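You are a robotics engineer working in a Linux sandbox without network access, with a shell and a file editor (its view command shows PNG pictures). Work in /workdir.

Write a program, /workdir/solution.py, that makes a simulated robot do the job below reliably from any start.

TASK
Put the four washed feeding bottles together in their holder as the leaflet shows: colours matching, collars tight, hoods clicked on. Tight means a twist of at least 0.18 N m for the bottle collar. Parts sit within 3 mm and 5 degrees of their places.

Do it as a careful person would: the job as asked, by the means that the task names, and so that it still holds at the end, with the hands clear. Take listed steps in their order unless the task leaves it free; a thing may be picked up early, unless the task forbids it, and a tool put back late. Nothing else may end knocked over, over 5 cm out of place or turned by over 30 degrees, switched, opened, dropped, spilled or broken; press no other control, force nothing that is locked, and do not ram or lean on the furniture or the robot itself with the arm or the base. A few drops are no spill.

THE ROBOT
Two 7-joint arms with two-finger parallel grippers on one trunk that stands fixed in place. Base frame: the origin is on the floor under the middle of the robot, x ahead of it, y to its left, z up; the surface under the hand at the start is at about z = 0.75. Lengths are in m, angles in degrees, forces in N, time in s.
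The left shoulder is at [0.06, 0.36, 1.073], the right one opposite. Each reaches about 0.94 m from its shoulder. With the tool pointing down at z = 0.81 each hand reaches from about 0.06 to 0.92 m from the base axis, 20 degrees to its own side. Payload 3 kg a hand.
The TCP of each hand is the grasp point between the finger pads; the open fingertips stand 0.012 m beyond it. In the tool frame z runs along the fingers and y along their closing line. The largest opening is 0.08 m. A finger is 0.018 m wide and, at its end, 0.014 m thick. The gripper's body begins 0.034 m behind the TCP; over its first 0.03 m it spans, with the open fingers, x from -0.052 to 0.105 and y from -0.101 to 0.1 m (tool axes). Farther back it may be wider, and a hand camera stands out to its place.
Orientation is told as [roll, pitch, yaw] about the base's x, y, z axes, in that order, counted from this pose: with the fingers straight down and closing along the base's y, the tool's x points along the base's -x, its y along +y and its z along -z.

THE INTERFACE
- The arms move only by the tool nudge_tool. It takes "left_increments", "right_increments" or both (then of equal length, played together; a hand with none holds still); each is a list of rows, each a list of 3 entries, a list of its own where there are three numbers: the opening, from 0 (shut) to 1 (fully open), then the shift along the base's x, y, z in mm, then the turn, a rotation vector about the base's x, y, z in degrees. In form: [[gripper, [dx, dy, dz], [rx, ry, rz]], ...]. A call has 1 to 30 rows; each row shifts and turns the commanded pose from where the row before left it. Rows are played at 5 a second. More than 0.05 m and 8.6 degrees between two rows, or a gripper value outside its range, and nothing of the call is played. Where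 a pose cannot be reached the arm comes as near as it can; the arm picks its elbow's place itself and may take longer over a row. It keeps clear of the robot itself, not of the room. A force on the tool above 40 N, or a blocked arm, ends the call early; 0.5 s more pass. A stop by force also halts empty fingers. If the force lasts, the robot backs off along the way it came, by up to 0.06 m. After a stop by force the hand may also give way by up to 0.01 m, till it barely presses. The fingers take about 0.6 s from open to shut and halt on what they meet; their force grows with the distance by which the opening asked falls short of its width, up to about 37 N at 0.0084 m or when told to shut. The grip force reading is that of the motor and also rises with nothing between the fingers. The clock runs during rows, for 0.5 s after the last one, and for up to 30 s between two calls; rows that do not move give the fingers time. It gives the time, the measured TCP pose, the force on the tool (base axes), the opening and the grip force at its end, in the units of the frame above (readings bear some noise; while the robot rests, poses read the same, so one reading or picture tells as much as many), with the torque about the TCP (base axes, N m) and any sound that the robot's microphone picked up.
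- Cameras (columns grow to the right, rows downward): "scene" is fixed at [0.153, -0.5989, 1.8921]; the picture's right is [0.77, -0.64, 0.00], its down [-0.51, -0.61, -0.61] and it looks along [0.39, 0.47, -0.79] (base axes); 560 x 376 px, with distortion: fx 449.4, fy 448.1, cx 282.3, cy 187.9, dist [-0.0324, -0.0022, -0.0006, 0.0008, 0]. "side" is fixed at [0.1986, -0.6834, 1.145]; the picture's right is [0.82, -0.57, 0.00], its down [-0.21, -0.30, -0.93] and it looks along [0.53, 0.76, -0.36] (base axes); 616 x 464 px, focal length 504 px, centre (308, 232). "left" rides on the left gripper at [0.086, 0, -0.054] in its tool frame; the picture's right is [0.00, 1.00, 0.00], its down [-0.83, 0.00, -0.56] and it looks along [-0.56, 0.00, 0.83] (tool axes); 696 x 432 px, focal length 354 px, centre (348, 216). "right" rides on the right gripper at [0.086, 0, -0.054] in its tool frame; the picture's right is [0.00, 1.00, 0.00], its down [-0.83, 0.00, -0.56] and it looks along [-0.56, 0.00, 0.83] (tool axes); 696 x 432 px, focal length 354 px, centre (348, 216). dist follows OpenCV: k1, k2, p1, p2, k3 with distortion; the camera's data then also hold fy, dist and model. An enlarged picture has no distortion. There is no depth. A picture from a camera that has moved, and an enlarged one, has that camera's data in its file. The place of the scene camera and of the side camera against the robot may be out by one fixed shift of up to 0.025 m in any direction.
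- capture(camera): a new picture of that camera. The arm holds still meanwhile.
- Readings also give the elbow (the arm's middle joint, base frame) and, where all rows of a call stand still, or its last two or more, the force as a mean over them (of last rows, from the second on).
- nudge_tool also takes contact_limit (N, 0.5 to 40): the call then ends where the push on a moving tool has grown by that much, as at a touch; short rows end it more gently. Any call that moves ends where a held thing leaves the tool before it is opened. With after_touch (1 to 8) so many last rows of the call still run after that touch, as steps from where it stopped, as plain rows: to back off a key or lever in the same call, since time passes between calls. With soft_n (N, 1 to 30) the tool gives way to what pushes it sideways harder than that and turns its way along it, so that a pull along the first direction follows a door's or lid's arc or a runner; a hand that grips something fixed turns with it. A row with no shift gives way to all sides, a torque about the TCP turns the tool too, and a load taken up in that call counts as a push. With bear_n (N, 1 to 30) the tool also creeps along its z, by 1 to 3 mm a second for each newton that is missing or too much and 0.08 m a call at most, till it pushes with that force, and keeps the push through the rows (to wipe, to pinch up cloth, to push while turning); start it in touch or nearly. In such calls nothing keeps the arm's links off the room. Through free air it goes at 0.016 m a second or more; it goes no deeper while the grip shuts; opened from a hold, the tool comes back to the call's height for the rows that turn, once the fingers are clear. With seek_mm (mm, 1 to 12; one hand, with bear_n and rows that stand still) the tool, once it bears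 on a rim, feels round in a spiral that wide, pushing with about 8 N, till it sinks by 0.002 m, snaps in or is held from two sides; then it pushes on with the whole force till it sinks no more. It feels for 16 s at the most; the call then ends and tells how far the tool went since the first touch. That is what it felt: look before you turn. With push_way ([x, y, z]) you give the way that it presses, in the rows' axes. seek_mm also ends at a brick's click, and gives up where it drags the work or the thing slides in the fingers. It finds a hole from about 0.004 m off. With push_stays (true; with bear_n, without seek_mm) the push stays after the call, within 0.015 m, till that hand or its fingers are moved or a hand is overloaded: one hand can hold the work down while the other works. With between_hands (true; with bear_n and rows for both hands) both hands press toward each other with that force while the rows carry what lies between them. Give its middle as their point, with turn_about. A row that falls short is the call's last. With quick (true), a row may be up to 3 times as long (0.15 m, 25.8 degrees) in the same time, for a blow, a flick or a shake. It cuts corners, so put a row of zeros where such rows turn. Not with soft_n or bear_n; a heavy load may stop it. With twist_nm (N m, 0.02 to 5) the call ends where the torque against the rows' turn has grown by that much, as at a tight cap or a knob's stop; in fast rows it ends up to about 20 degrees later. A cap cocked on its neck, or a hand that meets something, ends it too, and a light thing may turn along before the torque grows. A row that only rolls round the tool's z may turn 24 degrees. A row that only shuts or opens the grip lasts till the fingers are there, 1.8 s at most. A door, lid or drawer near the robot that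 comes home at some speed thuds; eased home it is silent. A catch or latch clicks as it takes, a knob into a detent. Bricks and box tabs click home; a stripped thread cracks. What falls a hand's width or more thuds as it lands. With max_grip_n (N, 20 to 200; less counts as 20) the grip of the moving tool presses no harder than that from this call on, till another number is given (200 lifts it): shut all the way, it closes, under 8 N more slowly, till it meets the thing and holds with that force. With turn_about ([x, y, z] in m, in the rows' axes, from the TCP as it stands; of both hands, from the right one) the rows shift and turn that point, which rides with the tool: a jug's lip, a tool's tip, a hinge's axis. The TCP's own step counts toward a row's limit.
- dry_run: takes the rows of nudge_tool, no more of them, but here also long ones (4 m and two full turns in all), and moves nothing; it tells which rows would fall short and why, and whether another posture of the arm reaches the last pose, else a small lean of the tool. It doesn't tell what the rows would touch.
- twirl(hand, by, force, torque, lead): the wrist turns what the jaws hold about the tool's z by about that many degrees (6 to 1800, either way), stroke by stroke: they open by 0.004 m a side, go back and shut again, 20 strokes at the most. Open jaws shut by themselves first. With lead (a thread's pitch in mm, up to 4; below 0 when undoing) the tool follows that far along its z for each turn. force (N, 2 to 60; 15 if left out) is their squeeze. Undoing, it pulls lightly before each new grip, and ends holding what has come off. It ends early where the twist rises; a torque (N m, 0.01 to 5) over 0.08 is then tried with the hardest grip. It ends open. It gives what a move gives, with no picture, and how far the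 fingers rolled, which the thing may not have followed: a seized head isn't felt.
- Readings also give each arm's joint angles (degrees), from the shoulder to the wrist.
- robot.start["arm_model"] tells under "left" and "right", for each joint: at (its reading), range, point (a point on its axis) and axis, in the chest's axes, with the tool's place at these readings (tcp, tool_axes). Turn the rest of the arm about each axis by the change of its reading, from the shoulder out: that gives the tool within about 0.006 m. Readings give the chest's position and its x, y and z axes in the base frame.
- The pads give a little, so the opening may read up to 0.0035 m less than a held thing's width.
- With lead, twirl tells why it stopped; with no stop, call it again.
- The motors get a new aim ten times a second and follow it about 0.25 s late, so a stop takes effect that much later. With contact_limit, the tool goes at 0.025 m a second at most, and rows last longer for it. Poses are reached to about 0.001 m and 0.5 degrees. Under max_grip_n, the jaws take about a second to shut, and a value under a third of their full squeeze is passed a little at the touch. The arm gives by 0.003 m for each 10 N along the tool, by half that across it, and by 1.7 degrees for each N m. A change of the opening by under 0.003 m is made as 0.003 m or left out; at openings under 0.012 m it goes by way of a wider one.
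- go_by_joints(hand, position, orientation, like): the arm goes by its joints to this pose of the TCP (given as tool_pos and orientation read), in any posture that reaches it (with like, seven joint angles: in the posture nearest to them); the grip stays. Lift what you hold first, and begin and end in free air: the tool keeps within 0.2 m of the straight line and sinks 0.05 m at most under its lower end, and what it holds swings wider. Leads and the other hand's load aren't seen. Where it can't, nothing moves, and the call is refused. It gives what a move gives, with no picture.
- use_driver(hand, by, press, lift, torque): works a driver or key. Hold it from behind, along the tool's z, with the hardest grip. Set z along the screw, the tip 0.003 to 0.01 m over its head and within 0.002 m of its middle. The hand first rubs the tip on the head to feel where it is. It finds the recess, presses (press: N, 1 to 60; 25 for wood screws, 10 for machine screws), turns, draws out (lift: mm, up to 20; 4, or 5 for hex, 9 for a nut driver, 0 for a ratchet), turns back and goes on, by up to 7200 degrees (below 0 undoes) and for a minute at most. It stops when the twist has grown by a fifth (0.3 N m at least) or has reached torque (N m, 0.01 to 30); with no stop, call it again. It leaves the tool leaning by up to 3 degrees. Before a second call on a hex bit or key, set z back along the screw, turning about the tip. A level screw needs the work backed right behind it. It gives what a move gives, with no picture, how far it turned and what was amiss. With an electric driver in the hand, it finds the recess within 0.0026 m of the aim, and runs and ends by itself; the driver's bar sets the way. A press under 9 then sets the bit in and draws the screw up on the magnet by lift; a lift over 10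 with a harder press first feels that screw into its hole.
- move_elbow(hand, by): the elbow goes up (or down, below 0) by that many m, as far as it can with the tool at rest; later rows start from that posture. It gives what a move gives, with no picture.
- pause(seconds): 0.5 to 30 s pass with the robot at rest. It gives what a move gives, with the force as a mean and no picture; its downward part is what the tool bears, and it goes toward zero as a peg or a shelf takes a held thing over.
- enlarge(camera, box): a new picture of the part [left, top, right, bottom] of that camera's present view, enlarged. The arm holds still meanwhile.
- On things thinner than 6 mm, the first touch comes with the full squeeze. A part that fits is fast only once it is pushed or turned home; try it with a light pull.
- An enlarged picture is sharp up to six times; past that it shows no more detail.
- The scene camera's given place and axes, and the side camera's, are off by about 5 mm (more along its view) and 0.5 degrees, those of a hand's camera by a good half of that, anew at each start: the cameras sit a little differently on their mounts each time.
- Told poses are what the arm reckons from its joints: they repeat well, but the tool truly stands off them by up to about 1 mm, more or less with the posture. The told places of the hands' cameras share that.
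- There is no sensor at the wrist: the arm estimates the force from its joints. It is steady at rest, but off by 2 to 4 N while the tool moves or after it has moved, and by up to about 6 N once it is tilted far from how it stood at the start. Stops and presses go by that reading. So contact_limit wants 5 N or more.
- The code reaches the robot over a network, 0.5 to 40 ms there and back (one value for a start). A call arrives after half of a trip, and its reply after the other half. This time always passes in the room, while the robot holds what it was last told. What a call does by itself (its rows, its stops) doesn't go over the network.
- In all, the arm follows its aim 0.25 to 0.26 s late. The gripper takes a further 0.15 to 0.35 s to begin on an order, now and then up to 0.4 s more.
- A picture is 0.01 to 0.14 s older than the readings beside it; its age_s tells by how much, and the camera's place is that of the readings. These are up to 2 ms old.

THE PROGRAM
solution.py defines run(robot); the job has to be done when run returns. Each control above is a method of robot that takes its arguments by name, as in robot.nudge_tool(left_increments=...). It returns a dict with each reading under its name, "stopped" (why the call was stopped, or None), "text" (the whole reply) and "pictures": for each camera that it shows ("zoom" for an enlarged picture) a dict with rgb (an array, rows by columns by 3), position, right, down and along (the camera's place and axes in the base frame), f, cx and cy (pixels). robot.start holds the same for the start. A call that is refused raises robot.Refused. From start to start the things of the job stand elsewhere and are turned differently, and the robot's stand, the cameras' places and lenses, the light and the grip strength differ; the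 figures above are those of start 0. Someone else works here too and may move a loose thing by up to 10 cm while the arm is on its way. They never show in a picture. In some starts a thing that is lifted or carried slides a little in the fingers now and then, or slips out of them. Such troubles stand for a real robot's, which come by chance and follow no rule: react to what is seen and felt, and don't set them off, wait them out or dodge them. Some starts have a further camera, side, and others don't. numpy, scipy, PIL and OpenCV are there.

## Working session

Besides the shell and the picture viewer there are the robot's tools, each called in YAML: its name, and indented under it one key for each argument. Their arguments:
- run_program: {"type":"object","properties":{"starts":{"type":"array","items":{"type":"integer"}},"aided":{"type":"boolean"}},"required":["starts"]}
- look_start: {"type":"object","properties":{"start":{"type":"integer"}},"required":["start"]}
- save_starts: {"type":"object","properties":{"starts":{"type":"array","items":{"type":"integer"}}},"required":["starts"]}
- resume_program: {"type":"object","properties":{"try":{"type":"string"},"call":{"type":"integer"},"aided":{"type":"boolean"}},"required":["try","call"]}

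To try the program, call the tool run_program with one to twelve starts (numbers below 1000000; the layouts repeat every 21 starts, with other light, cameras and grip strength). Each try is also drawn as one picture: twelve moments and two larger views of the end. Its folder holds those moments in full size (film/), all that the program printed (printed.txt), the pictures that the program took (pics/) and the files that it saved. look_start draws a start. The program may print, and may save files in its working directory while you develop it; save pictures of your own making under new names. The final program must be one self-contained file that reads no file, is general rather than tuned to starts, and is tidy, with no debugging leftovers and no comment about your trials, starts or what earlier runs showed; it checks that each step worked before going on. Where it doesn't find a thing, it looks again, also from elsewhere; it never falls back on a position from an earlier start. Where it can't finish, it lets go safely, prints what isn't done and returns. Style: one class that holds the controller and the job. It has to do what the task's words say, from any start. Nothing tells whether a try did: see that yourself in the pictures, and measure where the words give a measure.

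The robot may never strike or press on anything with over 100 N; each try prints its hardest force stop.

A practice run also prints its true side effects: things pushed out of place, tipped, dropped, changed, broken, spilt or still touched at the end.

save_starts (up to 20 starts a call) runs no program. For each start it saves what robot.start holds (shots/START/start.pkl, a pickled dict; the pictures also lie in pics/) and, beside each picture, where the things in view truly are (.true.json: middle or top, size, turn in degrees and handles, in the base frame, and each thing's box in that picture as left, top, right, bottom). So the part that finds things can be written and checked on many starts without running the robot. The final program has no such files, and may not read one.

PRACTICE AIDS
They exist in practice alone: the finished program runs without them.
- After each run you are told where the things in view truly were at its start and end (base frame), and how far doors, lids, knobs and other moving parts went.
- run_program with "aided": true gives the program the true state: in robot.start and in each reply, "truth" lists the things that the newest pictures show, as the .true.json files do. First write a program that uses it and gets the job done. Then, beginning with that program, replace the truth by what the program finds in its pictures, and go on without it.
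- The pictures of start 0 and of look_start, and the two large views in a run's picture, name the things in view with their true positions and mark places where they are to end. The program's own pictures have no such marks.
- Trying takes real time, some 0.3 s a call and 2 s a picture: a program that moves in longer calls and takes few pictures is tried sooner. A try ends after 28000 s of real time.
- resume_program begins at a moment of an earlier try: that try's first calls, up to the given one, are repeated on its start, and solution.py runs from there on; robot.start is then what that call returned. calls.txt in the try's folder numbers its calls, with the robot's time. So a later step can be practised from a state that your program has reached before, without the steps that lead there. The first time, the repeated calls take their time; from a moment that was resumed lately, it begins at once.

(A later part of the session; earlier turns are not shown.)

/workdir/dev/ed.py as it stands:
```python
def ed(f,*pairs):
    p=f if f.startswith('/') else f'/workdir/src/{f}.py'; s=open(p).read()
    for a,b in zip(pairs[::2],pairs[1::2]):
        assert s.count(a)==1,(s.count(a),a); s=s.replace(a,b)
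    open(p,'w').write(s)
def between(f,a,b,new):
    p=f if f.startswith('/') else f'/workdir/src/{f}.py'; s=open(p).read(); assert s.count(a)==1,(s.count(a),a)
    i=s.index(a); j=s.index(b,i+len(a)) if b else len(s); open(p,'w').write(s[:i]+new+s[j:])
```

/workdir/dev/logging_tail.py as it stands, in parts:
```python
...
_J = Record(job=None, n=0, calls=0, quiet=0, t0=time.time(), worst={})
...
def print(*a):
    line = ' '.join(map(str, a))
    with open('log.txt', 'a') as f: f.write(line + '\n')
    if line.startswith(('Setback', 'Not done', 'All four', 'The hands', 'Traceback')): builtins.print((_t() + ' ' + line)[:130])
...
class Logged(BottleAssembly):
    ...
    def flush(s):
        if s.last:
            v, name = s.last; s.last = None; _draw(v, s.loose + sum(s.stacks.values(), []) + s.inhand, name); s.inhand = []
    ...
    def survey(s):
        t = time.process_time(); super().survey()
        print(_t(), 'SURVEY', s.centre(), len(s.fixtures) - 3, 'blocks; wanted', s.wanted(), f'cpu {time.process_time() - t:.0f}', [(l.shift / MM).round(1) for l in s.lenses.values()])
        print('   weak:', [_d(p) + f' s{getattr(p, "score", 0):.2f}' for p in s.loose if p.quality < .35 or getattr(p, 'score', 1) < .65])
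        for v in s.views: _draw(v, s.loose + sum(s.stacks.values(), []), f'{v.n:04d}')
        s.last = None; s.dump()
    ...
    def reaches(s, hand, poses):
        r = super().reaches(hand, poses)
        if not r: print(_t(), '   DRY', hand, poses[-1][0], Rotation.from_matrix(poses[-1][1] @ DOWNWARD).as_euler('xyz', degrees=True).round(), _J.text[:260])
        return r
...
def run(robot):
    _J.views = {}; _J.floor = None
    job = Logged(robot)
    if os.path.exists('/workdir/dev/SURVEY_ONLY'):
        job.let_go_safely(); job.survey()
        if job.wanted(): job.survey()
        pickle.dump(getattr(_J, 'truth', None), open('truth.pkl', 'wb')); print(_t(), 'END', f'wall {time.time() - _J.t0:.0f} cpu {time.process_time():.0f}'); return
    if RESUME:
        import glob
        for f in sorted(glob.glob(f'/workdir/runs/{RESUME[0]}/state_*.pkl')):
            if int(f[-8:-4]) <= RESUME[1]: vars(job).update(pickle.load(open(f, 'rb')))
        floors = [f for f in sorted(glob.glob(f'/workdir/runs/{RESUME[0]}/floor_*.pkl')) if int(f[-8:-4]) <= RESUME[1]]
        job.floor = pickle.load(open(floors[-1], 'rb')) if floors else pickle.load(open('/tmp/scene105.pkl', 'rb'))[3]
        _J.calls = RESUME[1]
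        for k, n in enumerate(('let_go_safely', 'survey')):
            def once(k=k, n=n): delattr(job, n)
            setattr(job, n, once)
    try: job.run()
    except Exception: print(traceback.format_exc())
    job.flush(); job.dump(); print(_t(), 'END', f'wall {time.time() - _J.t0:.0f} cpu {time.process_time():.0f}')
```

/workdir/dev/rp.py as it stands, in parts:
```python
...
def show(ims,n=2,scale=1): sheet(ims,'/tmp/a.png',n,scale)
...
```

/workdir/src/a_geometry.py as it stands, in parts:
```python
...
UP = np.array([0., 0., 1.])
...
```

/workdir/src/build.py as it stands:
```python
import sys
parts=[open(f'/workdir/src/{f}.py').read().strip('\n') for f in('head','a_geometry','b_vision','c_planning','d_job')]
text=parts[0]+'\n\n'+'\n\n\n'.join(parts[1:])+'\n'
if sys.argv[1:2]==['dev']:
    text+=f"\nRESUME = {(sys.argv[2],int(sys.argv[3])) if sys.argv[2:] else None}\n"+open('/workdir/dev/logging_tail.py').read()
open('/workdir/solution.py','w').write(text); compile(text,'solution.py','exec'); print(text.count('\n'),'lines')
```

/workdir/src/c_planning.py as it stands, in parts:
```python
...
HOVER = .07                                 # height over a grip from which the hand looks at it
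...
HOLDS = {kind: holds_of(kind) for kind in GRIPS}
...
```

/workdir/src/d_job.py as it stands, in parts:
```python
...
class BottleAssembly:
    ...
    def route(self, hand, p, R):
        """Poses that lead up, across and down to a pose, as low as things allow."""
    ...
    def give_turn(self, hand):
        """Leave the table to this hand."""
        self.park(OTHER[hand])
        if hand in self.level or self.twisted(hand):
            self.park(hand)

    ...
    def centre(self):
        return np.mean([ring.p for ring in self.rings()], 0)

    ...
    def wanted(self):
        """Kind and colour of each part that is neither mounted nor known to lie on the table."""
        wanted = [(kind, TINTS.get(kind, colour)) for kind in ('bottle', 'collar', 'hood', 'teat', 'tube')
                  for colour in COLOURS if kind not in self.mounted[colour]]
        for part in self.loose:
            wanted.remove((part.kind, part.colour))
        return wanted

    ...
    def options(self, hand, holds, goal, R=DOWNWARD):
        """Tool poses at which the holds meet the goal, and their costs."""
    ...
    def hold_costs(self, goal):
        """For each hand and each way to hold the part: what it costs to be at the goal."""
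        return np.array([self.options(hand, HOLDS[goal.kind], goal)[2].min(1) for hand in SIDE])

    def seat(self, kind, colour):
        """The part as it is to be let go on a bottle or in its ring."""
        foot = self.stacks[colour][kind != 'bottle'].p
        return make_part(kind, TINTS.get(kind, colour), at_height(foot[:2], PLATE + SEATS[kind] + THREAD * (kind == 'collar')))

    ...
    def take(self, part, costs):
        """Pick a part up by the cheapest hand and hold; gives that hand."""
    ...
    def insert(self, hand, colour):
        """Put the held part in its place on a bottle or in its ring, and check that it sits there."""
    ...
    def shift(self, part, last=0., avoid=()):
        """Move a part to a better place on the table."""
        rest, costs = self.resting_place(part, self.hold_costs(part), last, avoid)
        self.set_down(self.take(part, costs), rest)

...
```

```bash
cd /workdir; cat > /tmp/e.py <<'E'
from ed import *
ed('/workdir/dev/logging_tail.py',"""        if job.wanted(): job.survey()
""","""        if job.wanted(): job.survey()
        try: exec(open('/workdir/dev/SURVEY_ONLY').read(), globals() | {'job': job})
        except Exception: print(traceback.format_exc())
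        job.flush()
""")
E
./py /tmp/e.py; cat > dev/SURVEY_ONLY <<'E'
c = job.centre()
far = [p for p in job.loose if p.kind == 'collar' and p.p[0] > .93]
if far:
    p = far[0]; costs = job.hold_costs(p)
    for h, x in zip(HOLDS['collar'], costs[1]):
        if x < np.inf:
            P, R, C = (col[0] for col in job.options('right', [h], p)); k = C.argmin()
            job.give_turn('right')
            print('hold', h.tips, x, P[k], job.reaches('right', job.route('right', P[k] + HOVER * UP, R[k]) + [(P[k], R[k])]), _J.text[:300])
    job.shift(p, job.hold_costs(job.seat('bottle', 'blue')).min())
lying = [p for p in job.loose if p.kind == 'bottle' and p.a[2] < .3]
if lying:
    p = lying[0]; last = job.hold_costs(job.seat('bottle', p.colour))
    job.shift(p, last); p = job.loose[-1]
    job.insert(job.take(p, job.hold_costs(p) + last), p.colour)
E
python3 src/build.py dev
```

```text
1815 lines
```

run_program:
  starts: [231,246,232,234,235,236,237,238,239,240]

```text
start 231: the program ran to its end; ended at 100 s after 52 calls; force stops 0; side effects: none; picture: runs/032_start231/film.png
truly, at the start (base frame, m): bottle holder middle [0.67, 0.134, 0.767], turned -91.0 degrees; feeding bottle middle [0.649, 0.405, 0.814], turned -91.0 degrees; vent tube middle [0.478, 0.367, 0.77], turned -18.0 degrees; rubber teat middle [0.533, -0.115, 0.777], turned -67.0 degrees; feeding bottle middle [0.641, 0.533, 0.814], turned 18.0 degrees; vent tube middle [0.469, 0.466, 0.77], turned -167.0 degrees; rubber teat middle [0.466, -0.079, 0.774], turned -61.0 degrees; feeding bottle middle [0.763, 0.415, 0.814], turned 48.0 degrees; vent tube middle [0.515, 0.43, 0.77], turned -56.0 degrees; rubber teat middle [0.675, -0.088, 0.777], turned -90.0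 degrees; feeding bottle middle [0.567, 0.516, 0.814], turned -90.0 degrees; vent tube middle [0.73, 0.535, 0.77], turned 35.0 degrees; rubber teat middle [0.835, -0.154, 0.769], turned -93.0 degrees; bottle collar middle [0.605, -0.134, 0.768], turned 13.0 degrees; bottle hood middle [0.741, -0.071, 0.781], turned 103.0 degrees; bottle collar middle [0.943, -0.267, 0.76], turned -126.0 degrees
truly, at the end (base frame, m): bottle holder middle [0.67, 0.134, 0.767], turned -91.0 degrees; feeding bottle middle [0.649, 0.405, 0.814], turned -91.0 degrees; vent tube middle [0.478, 0.367, 0.77], turned -18.0 degrees; rubber teat middle [0.533, -0.115, 0.777], turned -67.0 degrees; feeding bottle middle [0.641, 0.533, 0.814], turned 18.0 degrees; vent tube middle [0.469, 0.466, 0.77], turned -167.0 degrees; rubber teat middle [0.466, -0.079, 0.774], turned -61.0 degrees; feeding bottle middle [0.763, 0.415, 0.814], turned 48.0 degrees; vent tube middle [0.515, 0.43, 0.77], turned -56.0 degrees; rubber teat middle [0.675, -0.088, 0.777], turned -90.0 degrees; feeding bottle middle [0.567, 0.516, 0.814], turned -90.0 degrees; vent tube middle [0.73, 0.535, 0.77], turned 35.0 degrees; rubber teat middle [0.835, -0.154, 0.769], turned -93.0 degrees; bottle collar middle [0.605, -0.134, 0.768], turned 13.0 degrees; bottle hood middle [0.741, -0.071, 0.781], turned 103.0 degrees; bottle collar middle [0.943, -0.267, 0.76], turned -126.0 degrees
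[52 t100] Traceback (most recent call last):
  File "solution.py", line 1799, in run
    try: exec(open('/workdir/dev/SURVEY_ONLY'

start 246: the program ran to its end; ended at 202 s after 104 calls; force stops 0; side effects: none; picture: runs/032_start246/film.png
truly, at the start (base frame, m): bottle holder middle [0.667, 0.137, 0.767], turned -92.0 degrees; feeding bottle middle [0.499, 0.488, 0.814], turned -118.0 degrees; vent tube middle [0.473, 0.329, 0.767], turned 170.0 degrees; rubber teat middle [0.494, -0.091, 0.777], turned -87.0 degrees; feeding bottle middle [0.578, 0.55, 0.814], turned -41.0 degrees; vent tube middle [0.696, 0.551, 0.769], turned -34.0 degrees; rubber teat middle [0.575, -0.321, 0.769], turned 136.0 degrees; feeding bottle middle [0.869, 0.54, 0.775], turned -83.0 degrees; vent tube middle [0.699, 0.404, 0.77], turned 15.0 degrees; rubber teat middle [0.508, -0.236, 0.777], turned -169.0 degrees; feeding bottle middle [0.551, 0.397, 0.814], turned -122.0 degrees; vent tube middle [0.759, 0.328, 0.791], turned -60.0 degrees; rubber teat middle [0.734, -0.079, 0.777], turned -87.0 degrees; bottle collar middle [0.636, -0.173, 0.768], turned -161.0 degrees; bottle hood middle [0.875, -0.152, 0.773], turned 48.0 degrees; bottle collar middle [0.789, -0.23, 0.766], turned -162.0 degrees
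truly, at the end (base frame, m): bottle holder middle [0.668, 0.136, 0.767], turned -92.0 degrees; feeding bottle middle [0.499, 0.488, 0.814], turned -118.0 degrees; vent tube middle [0.473, 0.329, 0.767], turned 170.0 degrees; rubber teat middle [0.494, -0.091, 0.777], turned -87.0 degrees; feeding bottle middle [0.578, 0.55, 0.814], turned -41.0 degrees; vent tube middle [0.696, 0.551, 0.769], turned -34.0 degrees; rubber teat middle [0.575, -0.321, 0.769], turned 136.0 degrees; feeding bottle middle [0.666, 0.097, 0.816], turned 9.0 degrees; vent tube middle [0.699, 0.404, 0.77], turned 15.0 degrees; rubber teat middle [0.508, -0.236, 0.777], turned -169.0 degrees; feeding bottle middle [0.551, 0.397, 0.814], turned -122.0 degrees; vent tube middle [0.759, 0.328, 0.791], turned -60.0 degrees; rubber teat middle [0.734, -0.079, 0.777], turned -87.0 degrees; bottle collar middle [0.636, -0.173, 0.768], turned -161.0 degrees; bottle hood middle [0.875, -0.152, 0.773], turned 48.0 degrees; bottle collar middle [0.789, -0.23, 0.766], turned -162.0 degrees

start 232: the program ran to its end; ended at 50 s after 38 calls; force stops 0; side effects: none; picture: runs/032_start232/film.png
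truly, at the start (base frame, m): bottle holder middle [0.624, 0.031, 0.767], turned -91.0 degrees; feeding bottle middle [0.615, 0.337, 0.814], turned -94.0 degrees; vent tube middle [0.527, 0.425, 0.77], turned 97.0 degrees; rubber teat middle [0.451, -0.195, 0.777], turned -87.0 degrees; feeding bottle middle [0.415, 0.285, 0.814], turned 26.0 degrees; vent tube middle [0.531, 0.286, 0.77], turned -84.0 degrees; rubber teat middle [0.559, -0.357, 0.777], turned -171.0 degrees; feeding bottle middle [0.706, 0.403, 0.814], turned -31.0 degrees; vent tube middle [0.634, 0.444, 0.767], turned 12.0 degrees; rubber teat middle [0.64, -0.311, 0.777], turned 9.0 degrees; feeding bottle middle [0.447, 0.438, 0.814], turned 172.0 degrees; vent tube middle [0.781, 0.322, 0.791], turned -53.0 degrees; rubber teat middle [0.703, -0.326, 0.777], turned 70.0 degrees; bottle collar middle [0.535, -0.267, 0.768], turned -87.0 degrees; bottle hood middle [0.836, -0.259, 0.773], turned 72.0 degrees; bottle collar middle [0.691, -0.226, 0.768], turned 82.0 degrees
truly, at the end (base frame, m): bottle holder middle [0.624, 0.031, 0.767], turned -91.0 degrees; feeding bottle middle [0.615, 0.337, 0.814], turned -94.0 degrees; vent tube middle [0.527, 0.425, 0.77], turned 97.0 degrees; rubber teat middle [0.451, -0.195, 0.777], turned -87.0 degrees; feeding bottle middle [0.415, 0.285, 0.814], turned 26.0 degrees; vent tube middle [0.531, 0.286, 0.77], turned -84.0 degrees; rubber teat middle [0.559, -0.357, 0.777], turned -171.0 degrees; feeding bottle middle [0.706, 0.403, 0.814], turned -31.0 degrees; vent tube middle [0.634, 0.444, 0.767], turned 12.0 degrees; rubber teat middle [0.64, -0.311, 0.777], turned 9.0 degrees; feeding bottle middle [0.447, 0.438, 0.814], turned 172.0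 degrees; vent tube middle [0.781, 0.322, 0.791], turned -53.0 degrees; rubber teat middle [0.703, -0.326, 0.777], turned 70.0 degrees; bottle collar middle [0.535, -0.267, 0.768], turned -87.0 degrees; bottle hood middle [0.836, -0.259, 0.773], turned 72.0 degrees; bottle collar middle [0.691, -0.226, 0.768], turned 82.0 degrees

start 234: the program ran to its end; ended at 52 s after 38 calls; force stops 0; side effects: none; picture: runs/032_start234/film.png
truly, at the start (base frame, m): bottle holder middle [0.657, 0.031, 0.767], turned -91.0 degrees; feeding bottle middle [0.631, 0.446, 0.814], turned 156.0 degrees; vent tube middle [0.399, 0.464, 0.765], turned 56.0 degrees; rubber teat middle [0.433, -0.226, 0.777], turned -8.0 degrees; feeding bottle middle [0.436, 0.324, 0.814], turned -155.0 degrees; vent tube middle [0.541, 0.456, 0.77], turned 51.0 degrees; rubber teat middle [0.491, -0.211, 0.777], turned 11.0 degrees; feeding bottle middle [0.709, 0.347, 0.814], turned 33.0 degrees; vent tube middle [0.623, 0.383, 0.77], turned 13.0 degrees; rubber teat middle [0.648, -0.194, 0.777], turned -48.0 degrees; feeding bottle middle [0.53, 0.374, 0.814], turned -83.0 degrees; vent tube middle [0.792, 0.355, 0.791], turned 31.0 degrees; rubber teat middle [0.734, -0.163, 0.777], turned 73.0 degrees; bottle collar middle [0.556, -0.271, 0.768], turned 171.0 degrees; bottle hood middle [0.761, -0.351, 0.779], turned -55.0 degrees; bottle collar middle [0.753, -0.266, 0.766], turned -71.0 degrees
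truly, at the end (base frame, m): bottle holder middle [0.657, 0.031, 0.767], turned -91.0 degrees; feeding bottle middle [0.631, 0.446, 0.814], turned 156.0 degrees; vent tube middle [0.399, 0.464, 0.765], turned 56.0 degrees; rubber teat middle [0.433, -0.226, 0.777], turned -8.0 degrees; feeding bottle middle [0.436, 0.324, 0.814], turned -155.0 degrees; vent tube middle [0.541, 0.456, 0.77], turned 51.0 degrees; rubber teat middle [0.491, -0.211, 0.777], turned 11.0 degrees; feeding bottle middle [0.709, 0.347, 0.814], turned 33.0 degrees; vent tube middle [0.623, 0.383, 0.77], turned 13.0 degrees; rubber teat middle [0.648, -0.194, 0.777], turned -48.0 degrees; feeding bottle middle [0.53, 0.374, 0.814], turned -83.0 degrees; vent tube middle [0.792, 0.355, 0.791], turned 31.0 degrees; rubber teat middle [0.734, -0.163, 0.777], turned 73.0 degrees; bottle collar middle [0.556, -0.271, 0.768], turned 171.0 degrees; bottle hood middle [0.761, -0.351, 0.779], turned -55.0 degrees; bottle collar middle [0.753, -0.266, 0.766], turned -71.0 degrees

start 235: the program ran to its end; ended at 49 s after 38 calls; force stops 0; side effects: none; picture: runs/032_start235/film.png
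truly, at the start (base frame, m): bottle holder middle [0.529, 0.026, 0.767], turned -73.0 degrees; feeding bottle middle [0.4, 0.441, 0.814], turned -36.0 degrees; vent tube middle [0.578, 0.336, 0.77], turned -15.0 degrees; rubber teat middle [0.415, -0.188, 0.777], turned -90.0 degrees; feeding bottle middle [0.386, 0.297, 0.814], turned 123.0 degrees; vent tube middle [0.468, 0.4, 0.77], turned 52.0 degrees; rubber teat middle [0.384, -0.424, 0.769], turned 19.0 degrees; feeding bottle middle [0.661, 0.392, 0.814], turned -11.0 degrees; vent tube middle [0.476, 0.3, 0.77], turned 114.0 degrees; rubber teat middle [0.584, -0.417, 0.769], turned -94.0 degrees; feeding bottle middle [0.571, 0.412, 0.814], turned -63.0 degrees; vent tube middle [0.632, 0.204, 0.765], turned -163.0 degrees; rubber teat middle [0.818, -0.352, 0.769], turned -16.0 degrees; bottle collar middle [0.495, -0.265, 0.768], turned -90.0 degrees; bottle hood middle [0.655, -0.348, 0.781], turned -90.0 degrees; bottle collar middle [0.663, -0.197, 0.768], turned -158.0 degrees
truly, at the end (base frame, m): bottle holder middle [0.529, 0.026, 0.767], turned -73.0 degrees; feeding bottle middle [0.4, 0.441, 0.814], turned -36.0 degrees; vent tube middle [0.578, 0.336, 0.77], turned -15.0 degrees; rubber teat middle [0.415, -0.188, 0.777], turned -90.0 degrees; feeding bottle middle [0.386, 0.297, 0.814], turned 123.0 degrees; vent tube middle [0.468, 0.4, 0.77], turned 52.0 degrees; rubber teat middle [0.384, -0.424, 0.769], turned 19.0 degrees; feeding bottle middle [0.661, 0.392, 0.814], turned -11.0 degrees; vent tube middle [0.476, 0.3, 0.77], turned 114.0 degrees; rubber teat middle [0.584, -0.417, 0.769], turned -94.0 degrees; feeding bottle middle [0.571, 0.412, 0.814], turned -63.0 degrees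; vent tube middle [0.632, 0.204, 0.765], turned -163.0 degrees; rubber teat middle [0.818, -0.352, 0.769], turned -16.0 degrees; bottle collar middle [0.495, -0.265, 0.768], turned -90.0 degrees; bottle hood middle [0.655, -0.348, 0.781], turned -90.0 degrees; bottle collar middle [0.663, -0.197, 0.768], turned -158.0 degrees

start 236: the program ran to its end; ended at 50 s after 38 calls; force stops 0; side effects: none; picture: runs/032_start236/film.png
truly, at the start (base frame, m): bottle holder middle [0.613, 0.084, 0.767], turned -95.0 degrees; feeding bottle middle [0.48, 0.493, 0.814], turned 56.0 degrees; vent tube middle [0.405, 0.437, 0.77], turned -49.0 degrees; rubber teat middle [0.465, -0.131, 0.777], turned -31.0 degrees; feeding bottle middle [0.401, 0.362, 0.814], turned 95.0 degrees; vent tube middle [0.578, 0.391, 0.77], turned 104.0 degrees; rubber teat middle [0.505, -0.322, 0.777], turned -91.0 degrees; feeding bottle middle [0.662, 0.422, 0.814], turned 75.0 degrees; vent tube middle [0.608, 0.314, 0.77], turned -7.0 degrees; rubber teat middle [0.575, -0.138, 0.777], turned -90.0 degrees; feeding bottle middle [0.506, 0.345, 0.814], turned -30.0 degrees; vent tube middle [0.712, 0.32, 0.767], turned -121.0 degrees; rubber teat middle [0.808, -0.293, 0.769], turned -11.0 degrees; bottle collar middle [0.495, -0.215, 0.768], turned -90.0 degrees; bottle hood middle [0.814, -0.21, 0.773], turned -72.0 degrees; bottle collar middle [0.655, -0.215, 0.768], turned -90.0 degrees
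truly, at the end (base frame, m): bottle holder middle [0.613, 0.084, 0.767], turned -95.0 degrees; feeding bottle middle [0.48, 0.493, 0.814], turned 56.0 degrees; vent tube middle [0.405, 0.437, 0.77], turned -49.0 degrees; rubber teat middle [0.465, -0.131, 0.777], turned -31.0 degrees; feeding bottle middle [0.401, 0.362, 0.814], turned 95.0 degrees; vent tube middle [0.578, 0.391, 0.77], turned 104.0 degrees; rubber teat middle [0.505, -0.322, 0.777], turned -91.0 degrees; feeding bottle middle [0.662, 0.422, 0.814], turned 75.0 degrees; vent tube middle [0.608, 0.314, 0.77], turned -7.0 degrees; rubber teat middle [0.575, -0.138, 0.777], turned -90.0 degrees; feeding bottle middle [0.506, 0.345, 0.814], turned -30.0 degrees; vent tube middle [0.712, 0.32, 0.767], turned -121.0 degrees; rubber teat middle [0.808, -0.293, 0.769], turned -11.0 degrees; bottle collar middle [0.495, -0.215, 0.768], turned -90.0 degrees; bottle hood middle [0.814, -0.21, 0.773], turned -72.0 degrees; bottle collar middle [0.655, -0.215, 0.768], turned -90.0 degrees

start 237: the program ran to its end; ended at 50 s after 38 calls; force stops 0; side effects: none; picture: runs/032_start237/film.png
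truly, at the start (base frame, m): bottle holder middle [0.582, -0.021, 0.767], turned -70.0 degrees; feeding bottle middle [0.526, 0.368, 0.814], turned 54.0 degrees; vent tube middle [0.451, 0.218, 0.77], turned -136.0 degrees; rubber teat middle [0.415, -0.238, 0.777], turned -90.0 degrees; feeding bottle middle [0.421, 0.321, 0.814], turned -93.0 degrees; vent tube middle [0.55, 0.257, 0.77], turned 97.0 degrees; rubber teat middle [0.534, -0.474, 0.769], turned 115.0 degrees; feeding bottle middle [0.684, 0.382, 0.814], turned -40.0 degrees; vent tube middle [0.544, 0.181, 0.768], turned 179.0 degrees; rubber teat middle [0.415, -0.397, 0.777], turned -85.0 degrees; feeding bottle middle [0.495, 0.293, 0.814], turned -90.0 degrees; vent tube middle [0.706, 0.258, 0.791], turned -64.0 degrees; rubber teat middle [0.687, -0.244, 0.777], turned -1.0 degrees; bottle collar middle [0.676, -0.463, 0.764], turned -93.0 degrees; bottle hood middle [0.655, -0.398, 0.781], turned -90.0 degrees; bottle collar middle [0.709, -0.323, 0.765], turned 24.0 degrees
truly, at the end (base frame, m): bottle holder middle [0.582, -0.021, 0.767], turned -70.0 degrees; feeding bottle middle [0.526, 0.368, 0.814], turned 54.0 degrees; vent tube middle [0.451, 0.218, 0.77], turned -136.0 degrees; rubber teat middle [0.415, -0.238, 0.777], turned -90.0 degrees; feeding bottle middle [0.421, 0.321, 0.814], turned -93.0 degrees; vent tube middle [0.55, 0.257, 0.77], turned 97.0 degrees; rubber teat middle [0.534, -0.474, 0.769], turned 115.0 degrees; feeding bottle middle [0.684, 0.382, 0.814], turned -40.0 degrees; vent tube middle [0.544, 0.181, 0.768], turned 179.0 degrees; rubber teat middle [0.415, -0.397, 0.777], turned -85.0 degrees; feeding bottle middle [0.495, 0.293, 0.814], turned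 -90.0 degrees; vent tube middle [0.706, 0.258, 0.791], turned -64.0 degrees; rubber teat middle [0.687, -0.244, 0.777], turned -1.0 degrees; bottle collar middle [0.676, -0.463, 0.764], turned -93.0 degrees; bottle hood middle [0.655, -0.398, 0.781], turned -90.0 degrees; bottle collar middle [0.709, -0.323, 0.765], turned 24.0 degrees

start 238: the program ran to its end; ended at 51 s after 38 calls; force stops 0; side effects: none; picture: runs/032_start238/film.png
truly, at the start (base frame, m): bottle holder middle [0.626, 0.023, 0.767], turned -81.0 degrees; feeding bottle middle [0.675, 0.343, 0.814], turned -90.0 degrees; vent tube middle [0.468, 0.286, 0.791], turned 1.0 degrees; rubber teat middle [0.533, -0.2, 0.777], turned 83.0 degrees; feeding bottle middle [0.564, 0.365, 0.814], turned -90.0 degrees; vent tube middle [0.557, 0.257, 0.77], turned 33.0 degrees; rubber teat middle [0.477, -0.191, 0.777], turned -105.0 degrees; feeding bottle middle [0.718, 0.422, 0.814], turned 21.0 degrees; vent tube middle [0.485, 0.415, 0.77], turned 3.0 degrees; rubber teat middle [0.675, -0.188, 0.777], turned -90.0 degrees; feeding bottle middle [0.621, 0.439, 0.814], turned -38.0 degrees; vent tube middle [0.805, 0.219, 0.791], turned 174.0 degrees; rubber teat middle [0.886, -0.226, 0.769], turned 173.0 degrees; bottle collar middle [0.595, -0.265, 0.768], turned -90.0 degrees; bottle hood middle [0.918, -0.359, 0.773], turned 76.0 degrees; bottle collar middle [0.778, -0.267, 0.768], turned -90.0 degrees
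truly, at the end (base frame, m): bottle holder middle [0.626, 0.023, 0.767], turned -81.0 degrees; feeding bottle middle [0.675, 0.343, 0.814], turned -90.0 degrees; vent tube middle [0.468, 0.286, 0.791], turned 1.0 degrees; rubber teat middle [0.533, -0.2, 0.777], turned 83.0 degrees; feeding bottle middle [0.564, 0.365, 0.814], turned -90.0 degrees; vent tube middle [0.557, 0.257, 0.77], turned 33.0 degrees; rubber teat middle [0.477, -0.191, 0.777], turned -105.0 degrees; feeding bottle middle [0.718, 0.422, 0.814], turned 21.0 degrees; vent tube middle [0.485, 0.415, 0.77], turned 3.0 degrees; rubber teat middle [0.675, -0.188, 0.777], turned -90.0 degrees; feeding bottle middle [0.621, 0.439, 0.814], turned -38.0 degrees; vent tube middle [0.805, 0.219, 0.791], turned 174.0 degrees; rubber teat middle [0.886, -0.226, 0.769], turned 173.0 degrees; bottle collar middle [0.595, -0.265, 0.768], turned -90.0 degrees; bottle hood middle [0.918, -0.359, 0.773], turned 76.0 degrees; bottle collar middle [0.778, -0.267, 0.768], turned -90.0 degrees

start 239: the program ran to its end; ended at 50 s after 38 calls; force stops 0; side effects: none; picture: runs/032_start239/film.png
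truly, at the start (base frame, m): bottle holder middle [0.615, -0.022, 0.767], turned -92.0 degrees; feeding bottle middle [0.618, 0.378, 0.814], turned 132.0 degrees; vent tube middle [0.442, 0.221, 0.765], turned -98.0 degrees; rubber teat middle [0.487, -0.474, 0.769], turned 161.0 degrees; feeding bottle middle [0.447, 0.343, 0.814], turned 106.0 degrees; vent tube middle [0.556, 0.248, 0.77], turned -51.0 degrees; rubber teat middle [0.514, -0.239, 0.777], turned -12.0 degrees; feeding bottle middle [0.698, 0.381, 0.814], turned 91.0 degrees; vent tube middle [0.551, 0.346, 0.77], turned -41.0 degrees; rubber teat middle [0.589, -0.235, 0.777], turned 148.0 degrees; feeding bottle middle [0.614, 0.253, 0.814], turned 93.0 degrees; vent tube middle [0.782, 0.35, 0.791], turned 108.0 degrees; rubber teat middle [0.696, -0.324, 0.777], turned 106.0 degrees; bottle collar middle [0.538, -0.312, 0.768], turned -89.0 degrees; bottle hood middle [0.739, -0.401, 0.781], turned -13.0 degrees; bottle collar middle [0.814, -0.29, 0.76], turned -168.0 degrees
truly, at the end (base frame, m): bottle holder middle [0.615, -0.022, 0.767], turned -92.0 degrees; feeding bottle middle [0.618, 0.378, 0.814], turned 132.0 degrees; vent tube middle [0.442, 0.221, 0.765], turned -98.0 degrees; rubber teat middle [0.487, -0.474, 0.769], turned 161.0 degrees; feeding bottle middle [0.447, 0.343, 0.814], turned 106.0 degrees; vent tube middle [0.556, 0.248, 0.77], turned -51.0 degrees; rubber teat middle [0.514, -0.239, 0.777], turned -12.0 degrees; feeding bottle middle [0.698, 0.381, 0.814], turned 91.0 degrees; vent tube middle [0.551, 0.346, 0.77], turned -41.0 degrees; rubber teat middle [0.589, -0.235, 0.777], turned 148.0 degrees; feeding bottle middle [0.614, 0.253, 0.814], turned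 93.0 degrees; vent tube middle [0.782, 0.35, 0.791], turned 108.0 degrees; rubber teat middle [0.696, -0.324, 0.777], turned 106.0 degrees; bottle collar middle [0.538, -0.312, 0.768], turned -89.0 degrees; bottle hood middle [0.739, -0.401, 0.781], turned -13.0 degrees; bottle collar middle [0.814, -0.29, 0.76], turned -168.0 degrees

start 240: the program ran to its end; ended at 51 s after 38 calls; force stops 0; side effects: none; picture: runs/032_start240/film.png
truly, at the start (base frame, m): bottle holder middle [0.73, -0.021, 0.767], turned -95.0 degrees; feeding bottle middle [0.655, 0.292, 0.814], turned -32.0 degrees; vent tube middle [0.749, 0.22, 0.77], turned 39.0 degrees; rubber teat middle [0.565, -0.238, 0.777], turned -90.0 degrees; feeding bottle middle [0.57, 0.283, 0.814], turned -87.0 degrees; vent tube middle [0.654, 0.197, 0.807], turned -87.0 degrees; rubber teat middle [0.645, -0.238, 0.777], turned -90.0 degrees; feeding bottle middle [0.8, 0.34, 0.814], turned 98.0 degrees; vent tube middle [0.549, 0.345, 0.77], turned -166.0 degrees; rubber teat middle [0.681, -0.472, 0.769], turned -132.0 degrees; feeding bottle middle [0.664, 0.377, 0.814], turned 140.0 degrees; vent tube middle [0.906, 0.189, 0.762], turned 77.0 degrees; rubber teat middle [0.854, -0.241, 0.775], turned 136.0 degrees; bottle collar middle [0.645, -0.315, 0.768], turned -90.0 degrees; bottle hood middle [0.828, -0.442, 0.78], turned -131.0 degrees; bottle collar middle [0.835, -0.308, 0.768], turned 1.0 degrees
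truly, at the end (base frame, m): bottle holder middle [0.73, -0.021, 0.767], turned -95.0 degrees; feeding bottle middle [0.655, 0.292, 0.814], turned -32.0 degrees; vent tube middle [0.749, 0.22, 0.77], turned 39.0 degrees; rubber teat middle [0.565, -0.238, 0.777], turned -90.0 degrees; feeding bottle middle [0.57, 0.283, 0.814], turned -87.0 degrees; vent tube middle [0.654, 0.197, 0.807], turned -87.0 degrees; rubber teat middle [0.645, -0.238, 0.777], turned -90.0 degrees; feeding bottle middle [0.8, 0.34, 0.814], turned 98.0 degrees; vent tube middle [0.549, 0.345, 0.77], turned -166.0 degrees; rubber teat middle [0.681, -0.472, 0.769], turned -132.0 degrees; feeding bottle middle [0.664, 0.377, 0.814], turned 140.0 degrees; vent tube middle [0.906, 0.189, 0.762], turned 77.0 degrees; rubber teat middle [0.854, -0.241, 0.775], turned 136.0 degrees; bottle collar middle [0.645, -0.315, 0.768], turned -90.0 degrees; bottle hood middle [0.828, -0.442, 0.78], turned -131.0 degrees; bottle collar middle [0.835, -0.308, 0.768], turned 1.0 degrees
```

```bash
cd /workdir; for s in 231 246 232 234 235 236 237 238 239 240; do echo "== $s"; cut -c1-330 runs/032_start$s/log.txt; done
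```

```text
== 231
[38 t52] SURVEY [0.6698 0.1346 0.76  ] 4 blocks; wanted [] cpu 31 [array([-1.9,  4.3,  3.4]), array([-0.4, -1.1, -1.8])]
   weak: []
hold False 3.40135513369796 [ 0.9431 -0.2681  0.7674] True every row is in reach
hold True 2.8405244264832437 [ 0.9368 -0.2664  0.7674] True every row is in reach
[40 t52]  take right collar/blue [ 943.2 -268.1  750.1] t0 q0.46 slant 45 w0.0492
[49 t96]    stop stopped in row 10 (right hand): the arm was blocked (forearm on something outside) None [0.9437, -0.2684, 0.7934] F [3.0, -0.3, -0.8] w 0.0609
[49 t96]    down [ 7.7 -2.6 26.1] F [3.0, -0.3, -0.8] tilt 46
[52 t100]    seen collar/blue [ 942.6 -267.5  750. ] t1 q0.45 moved [-0.7  0.7 -0. ]  tool [-1.1, 47.2, 164.2] w 0.08 0.0
Traceback (most recent call last):
  File "solution.py", line 1799, in run
    try: exec(open('/workdir/dev/SURVEY_ONLY').read(), globals() | {'job': job})
         ~~~~^^^^^^^^^^^^^^^^^^^^^^^^^^^^^^^^^^^^^^^^^^^^^^^^^^^^^^^^^^^^^^^^^^^
  File "<string>", line 10, in <module>
  File "solution.py", line 1472, in shift
    self.set_down(self.take(part, costs), rest)
                  ~~~~~~~~~^^^^^^^^^^^^^
  File "solution.py", line 1371, in take
    self.close_on(hand, hold, part)
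    ~~~~~~~~~~~~~^^^^^^^^^^^^^^^^^^
  File "solution.py", line 1753, in close_on
    try: super().close_on(hand, hold, part)
         ~~~~~~~~~~~~~~~~^^^^^^^^^^^^^^^^^^
  File "solution.py", line 1359, in close_on
    raise RuntimeError(f'the {hand} hand missed the {part.colour} {part.kind}')
RuntimeError: the right hand missed the blue collar

[52 t100] END wall 232 cpu 34
== 246
[38 t52] SURVEY [0.6675 0.1371 0.76  ] 4 blocks; wanted [] cpu 38 [array([ 2.4, -1.3,  1.1]), array([-0.8,  0. , -0.4])]
   weak: ['hood/green [ 483.7 -318.8  753.6] t9 q0.69 s0.62']
[38 t52]  take left bottle/yellow [814.1 531.6 775.1] t90 q0.65 slant 105 w0.05
[48 t103]    down [-0.   0.5  0.2] F [-0.3, -0.8, -0.8] tilt 17
[49 t104]    seen bottle/yellow [814.6 531.6 774.9] t90 q0.76 moved [ 0.5  0.2 -0.1]  tool [-8.4, 14.8, -174.7] w 0.0488 31.2
[52 t106]    held d[-0.2  0.6 -0.2] da[-0.1 -0.5  0.2] q0.79 w0.0488 f31.2 
[52 t106]  set down bottle/yellow [518.1  72.1 774.9] t90 q0.00
[57 t113]    held d[-1.  -0.1 -0.6] da[ 0.  -0.2 -0.1] q0.83 w0.0488 f31.1 
[59 t117]    stop stopped in row 8 (left hand): the force on the tool changed by as much as was asked None [0.5107, 0.1087, 0.7746] F [0.6, -0.3, -0.4] w 0.0488
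[59 t117]    down [0.2 0.5 0.2] F [0.6, -0.3, -0.4] tilt 17
[62 t121]  take left bottle/yellow [518.1  72.1 774.9] t90 q0.00 slant 60 w0.05
[71 t133]    down [-0.1 -0.4  0.7] F [-1.6, -0.8, 0.9] tilt 31
[72 t135]    seen bottle/yellow [515.1  72.1 774.6] t90 q0.86 moved [-3.2  0.  -0.3]  tool [-9.5, -29.6, -74.4] w 0.049 31.6
[75 t137]    held d[ -4.4  -0.7 -10.5] da[ 0.4 -6.2  0.7] q0.50 w0.049 f30.9 
[80 t144]    held d[-0.1 -0.2  0.8] da[0.  1.  0.1] q0.57 w0.049 f30.9 
[80 t144]    stack yellow [666.   96.8 760. ] d[-0.  -1.2  0. ] off-ring [0. 0.] q [0.0] 
[83 t148]    stop stopped in row 6 (left hand): the force on the tool changed by as much as was asked None [0.6669, 0.0983, 0.8702] F [2.0, -1.1, -0.6] w 0.049
[83 t148]    down [ 0.4 -0.7 22.9] F [2.0, -1.1, -0.6] tilt 65
[84 t165]    bear {'bear_n': 8, 'seek_mm': 3, 'push_way': [0, 0, -1]} [0.6665, 0.0961, 0.8694] F [1.3, 0.0, 6.1] w 0.049 ['the left tool went since the first touch: [0.0, -0.0019, -0.001]']
[90 t170]    held d[ 6.   1.  10.2] da[-0.3  6.6 -0.4] q0.56 w0.049 f30.4 
[90 t170]    stack yellow [666.5  97.  760. ] d[ 0.5  0.1 -0. ] off-ring [0. 0.] q [0.0] 
[95 t174]    held d[ 0.7 -1.   0.4] da[0.3 0.3 0.5] q0.45 w0.049 f30.6 
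[95 t174]    stack yellow [666.7  97.  760. ] d[ 0.2  0.  -0. ] off-ring [0. 0.] q [0.0] 
[98 t178]    stop stopped in row 6 (left hand): the force on the tool changed by as much as was asked None [0.666, 0.0974, 0.8664] F [1.2, 0.2, -2.7] w 0.049
[98 t178]    down [-0.2  0.1 20.1] F [1.2, 0.2, -2.7] tilt 58
[99 t196]    bear {'bear_n': 8, 'seek_mm': 3, 'push_way': [0, 0, -1]} [0.6664, 0.0982, 0.8461] F [0.0, -5.1, 6.5] w 0.0488 ['the left tool went since the first touch: [-0.0004, 0.0009, -0.0007]']
[104 t202]    stack yellow [667.2  95.4 760. ] d[ 0.5 -1.6 -0. ] off-ring [0. 0.] q [0.0] 
[104 t202]    seated bottle/yellow [666.8  95.9 760. ] t0 q0.62 off [-0.4  0.5 -0. ] 
[104 t202] END wall 450 cpu 44
== 232
[38 t50] SURVEY [0.6244 0.0314 0.76  ] 4 blocks; wanted [] cpu 32 [array([-0.5,  0.3,  0.1]), array([-2. , -1.3, -1.3])]
   weak: []
[38 t50] END wall 174 cpu 33
== 234
[38 t52] SURVEY [0.6566 0.0309 0.76  ] 4 blocks; wanted [] cpu 31 [array([-2.2, -1.4,  3.9]), array([-1.7,  0. , -6.5])]
   weak: []
[38 t52] END wall 150 cpu 32
== 235
[38 t49] SURVEY [0.5285 0.0266 0.76  ] 4 blocks; wanted [] cpu 33 [array([-0.5,  3.5,  0.4]), array([-1.2,  0. , -1.8])]
   weak: []
[38 t49] END wall 179 cpu 34
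== 236
[38 t50] SURVEY [0.6134 0.0834 0.76  ] 4 blocks; wanted [] cpu 31 [array([-0.7,  0.1, -1.3]), array([ 0.5, -0.6, -2.9])]
   weak: []
[38 t50] END wall 159 cpu 32
== 237
[38 t50] SURVEY [ 0.5822 -0.0213  0.76  ] 4 blocks; wanted [] cpu 33 [array([ 2.3,  2.6, -2. ]), array([-1. ,  3.1, -1.4])]
   weak: []
[38 t50] END wall 148 cpu 34
== 238
[38 t51] SURVEY [0.626  0.0225 0.76  ] 4 blocks; wanted [] cpu 32 [array([-2. ,  0.1, -1.8]), array([ 0.7,  2.4, -3.4])]
   weak: ['collar/yellow [ 515.  -265.   758.7] t1 q0.47 s0.59']
[38 t51] END wall 163 cpu 32
== 239
[38 t50] SURVEY [ 0.6148 -0.0228  0.76  ] 4 blocks; wanted [] cpu 32 [array([-0.6, -1. ,  3.6]), array([-0.9,  2.1, -6.4])]
   weak: []
[38 t50] END wall 176 cpu 33
== 240
[38 t51] SURVEY [ 0.7301 -0.0217  0.76  ] 4 blocks; wanted [] cpu 33 [array([-1.2,  1.7, -1.6]), array([ 0.9,  1.4, -3.9])]
   weak: []
[38 t51] END wall 176 cpu 34
```

```bash
cd /workdir; ls runs/032_start231/ runs/032_start231/film | tr '\n' ' '; tail -5 runs/032_start231/trace.txt; cat > /tmp/t6.py <<'E'
from rp import *
D='/workdir/runs/032_start246/'
ims=[cv2.imread(D+f'v_{n:04d}.jpg')[...,::-1] for n in (75,80,90,95)]
show(ims,2)
E
./py /tmp/t6.py; cp /tmp/a.png /tmp/b.png
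```

```text
runs/032_start231/: calls.txt film film.png floor_0038.pkl log.txt pics printed.txt solution.py state_0038.pkl trace.txt truth.pkl v_0005.jpg v_0009.jpg v_0012.jpg v_0015.jpg v_0018.jpg v_0021.jpg v_0026.jpg v_0029.jpg v_0032.jpg v_0035.jpg v_0038.jpg v_0045.jpg views.pkl  runs/032_start231/film: 00_0s.png 01_6s.png 02_11s.png 03_17s.png 04_24s.png 05_34s.png 06_48s.png 07_82s.png 08_88s.png 09_93s.png 10_98s.png 11_100s.png 48 nudge_tool 93.4 [0.9358, -0.2659, 0.7974] [-0.4, 45.9, 164.6] [4.5, 76.9, 1.3, 47.6, -54.1, 18.5, -114.0] [0.385, -0.333, 1.064] [-0.1, -0.3, -1.2] [-0.12, -0.18, 0.25] 0.0609 0.1
49 nudge_tool 95.9 [0.9437, -0.2684, 0.7934] [-1.6, 47.8, 163.8] [4.4, 81.0, 1.0, 41.6, -53.4, 17.9, -114.5] [0.384, -0.3341, 1.0409] [3.0, -0.3, -0.8] [-0.1, 0.17, 0.11] 0.0609 0.1
50 nudge_tool 97.0 [0.9429, -0.2688, 0.7932] [-1.4, 47.5, 163.9] [4.4, 81.0, 1.2, 41.7, -53.2, 18.3, -114.9] [0.384, -0.3341, 1.0409] [1.6, 0.8, -1.2] [-0.14, 0.04, 0.03] 0.0609 0.0
51 nudge_tool 98.5 [0.9415, -0.268, 0.859] [-1.1, 47.3, 164.2] [4.0, 68.9, 1.8, 53.9, -54.0, 18.6, -114.6] [0.3839, -0.3349, 1.1095] [0.4, -0.6, 0.7] [-0.06, 0.05, -0.05] 0.0609 0.1
52 nudge_tool 100.0 [0.9414, -0.2678, 0.8587] [-1.1, 47.2, 164.2] [4.0, 68.9, 1.8, 53.9, -54.0, 18.7, -114.6] [0.3839, -0.3349, 1.1095] [0.2, -0.6, 0.2] [-0.12, 0.03, -0.01] 0.08 0.0
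```

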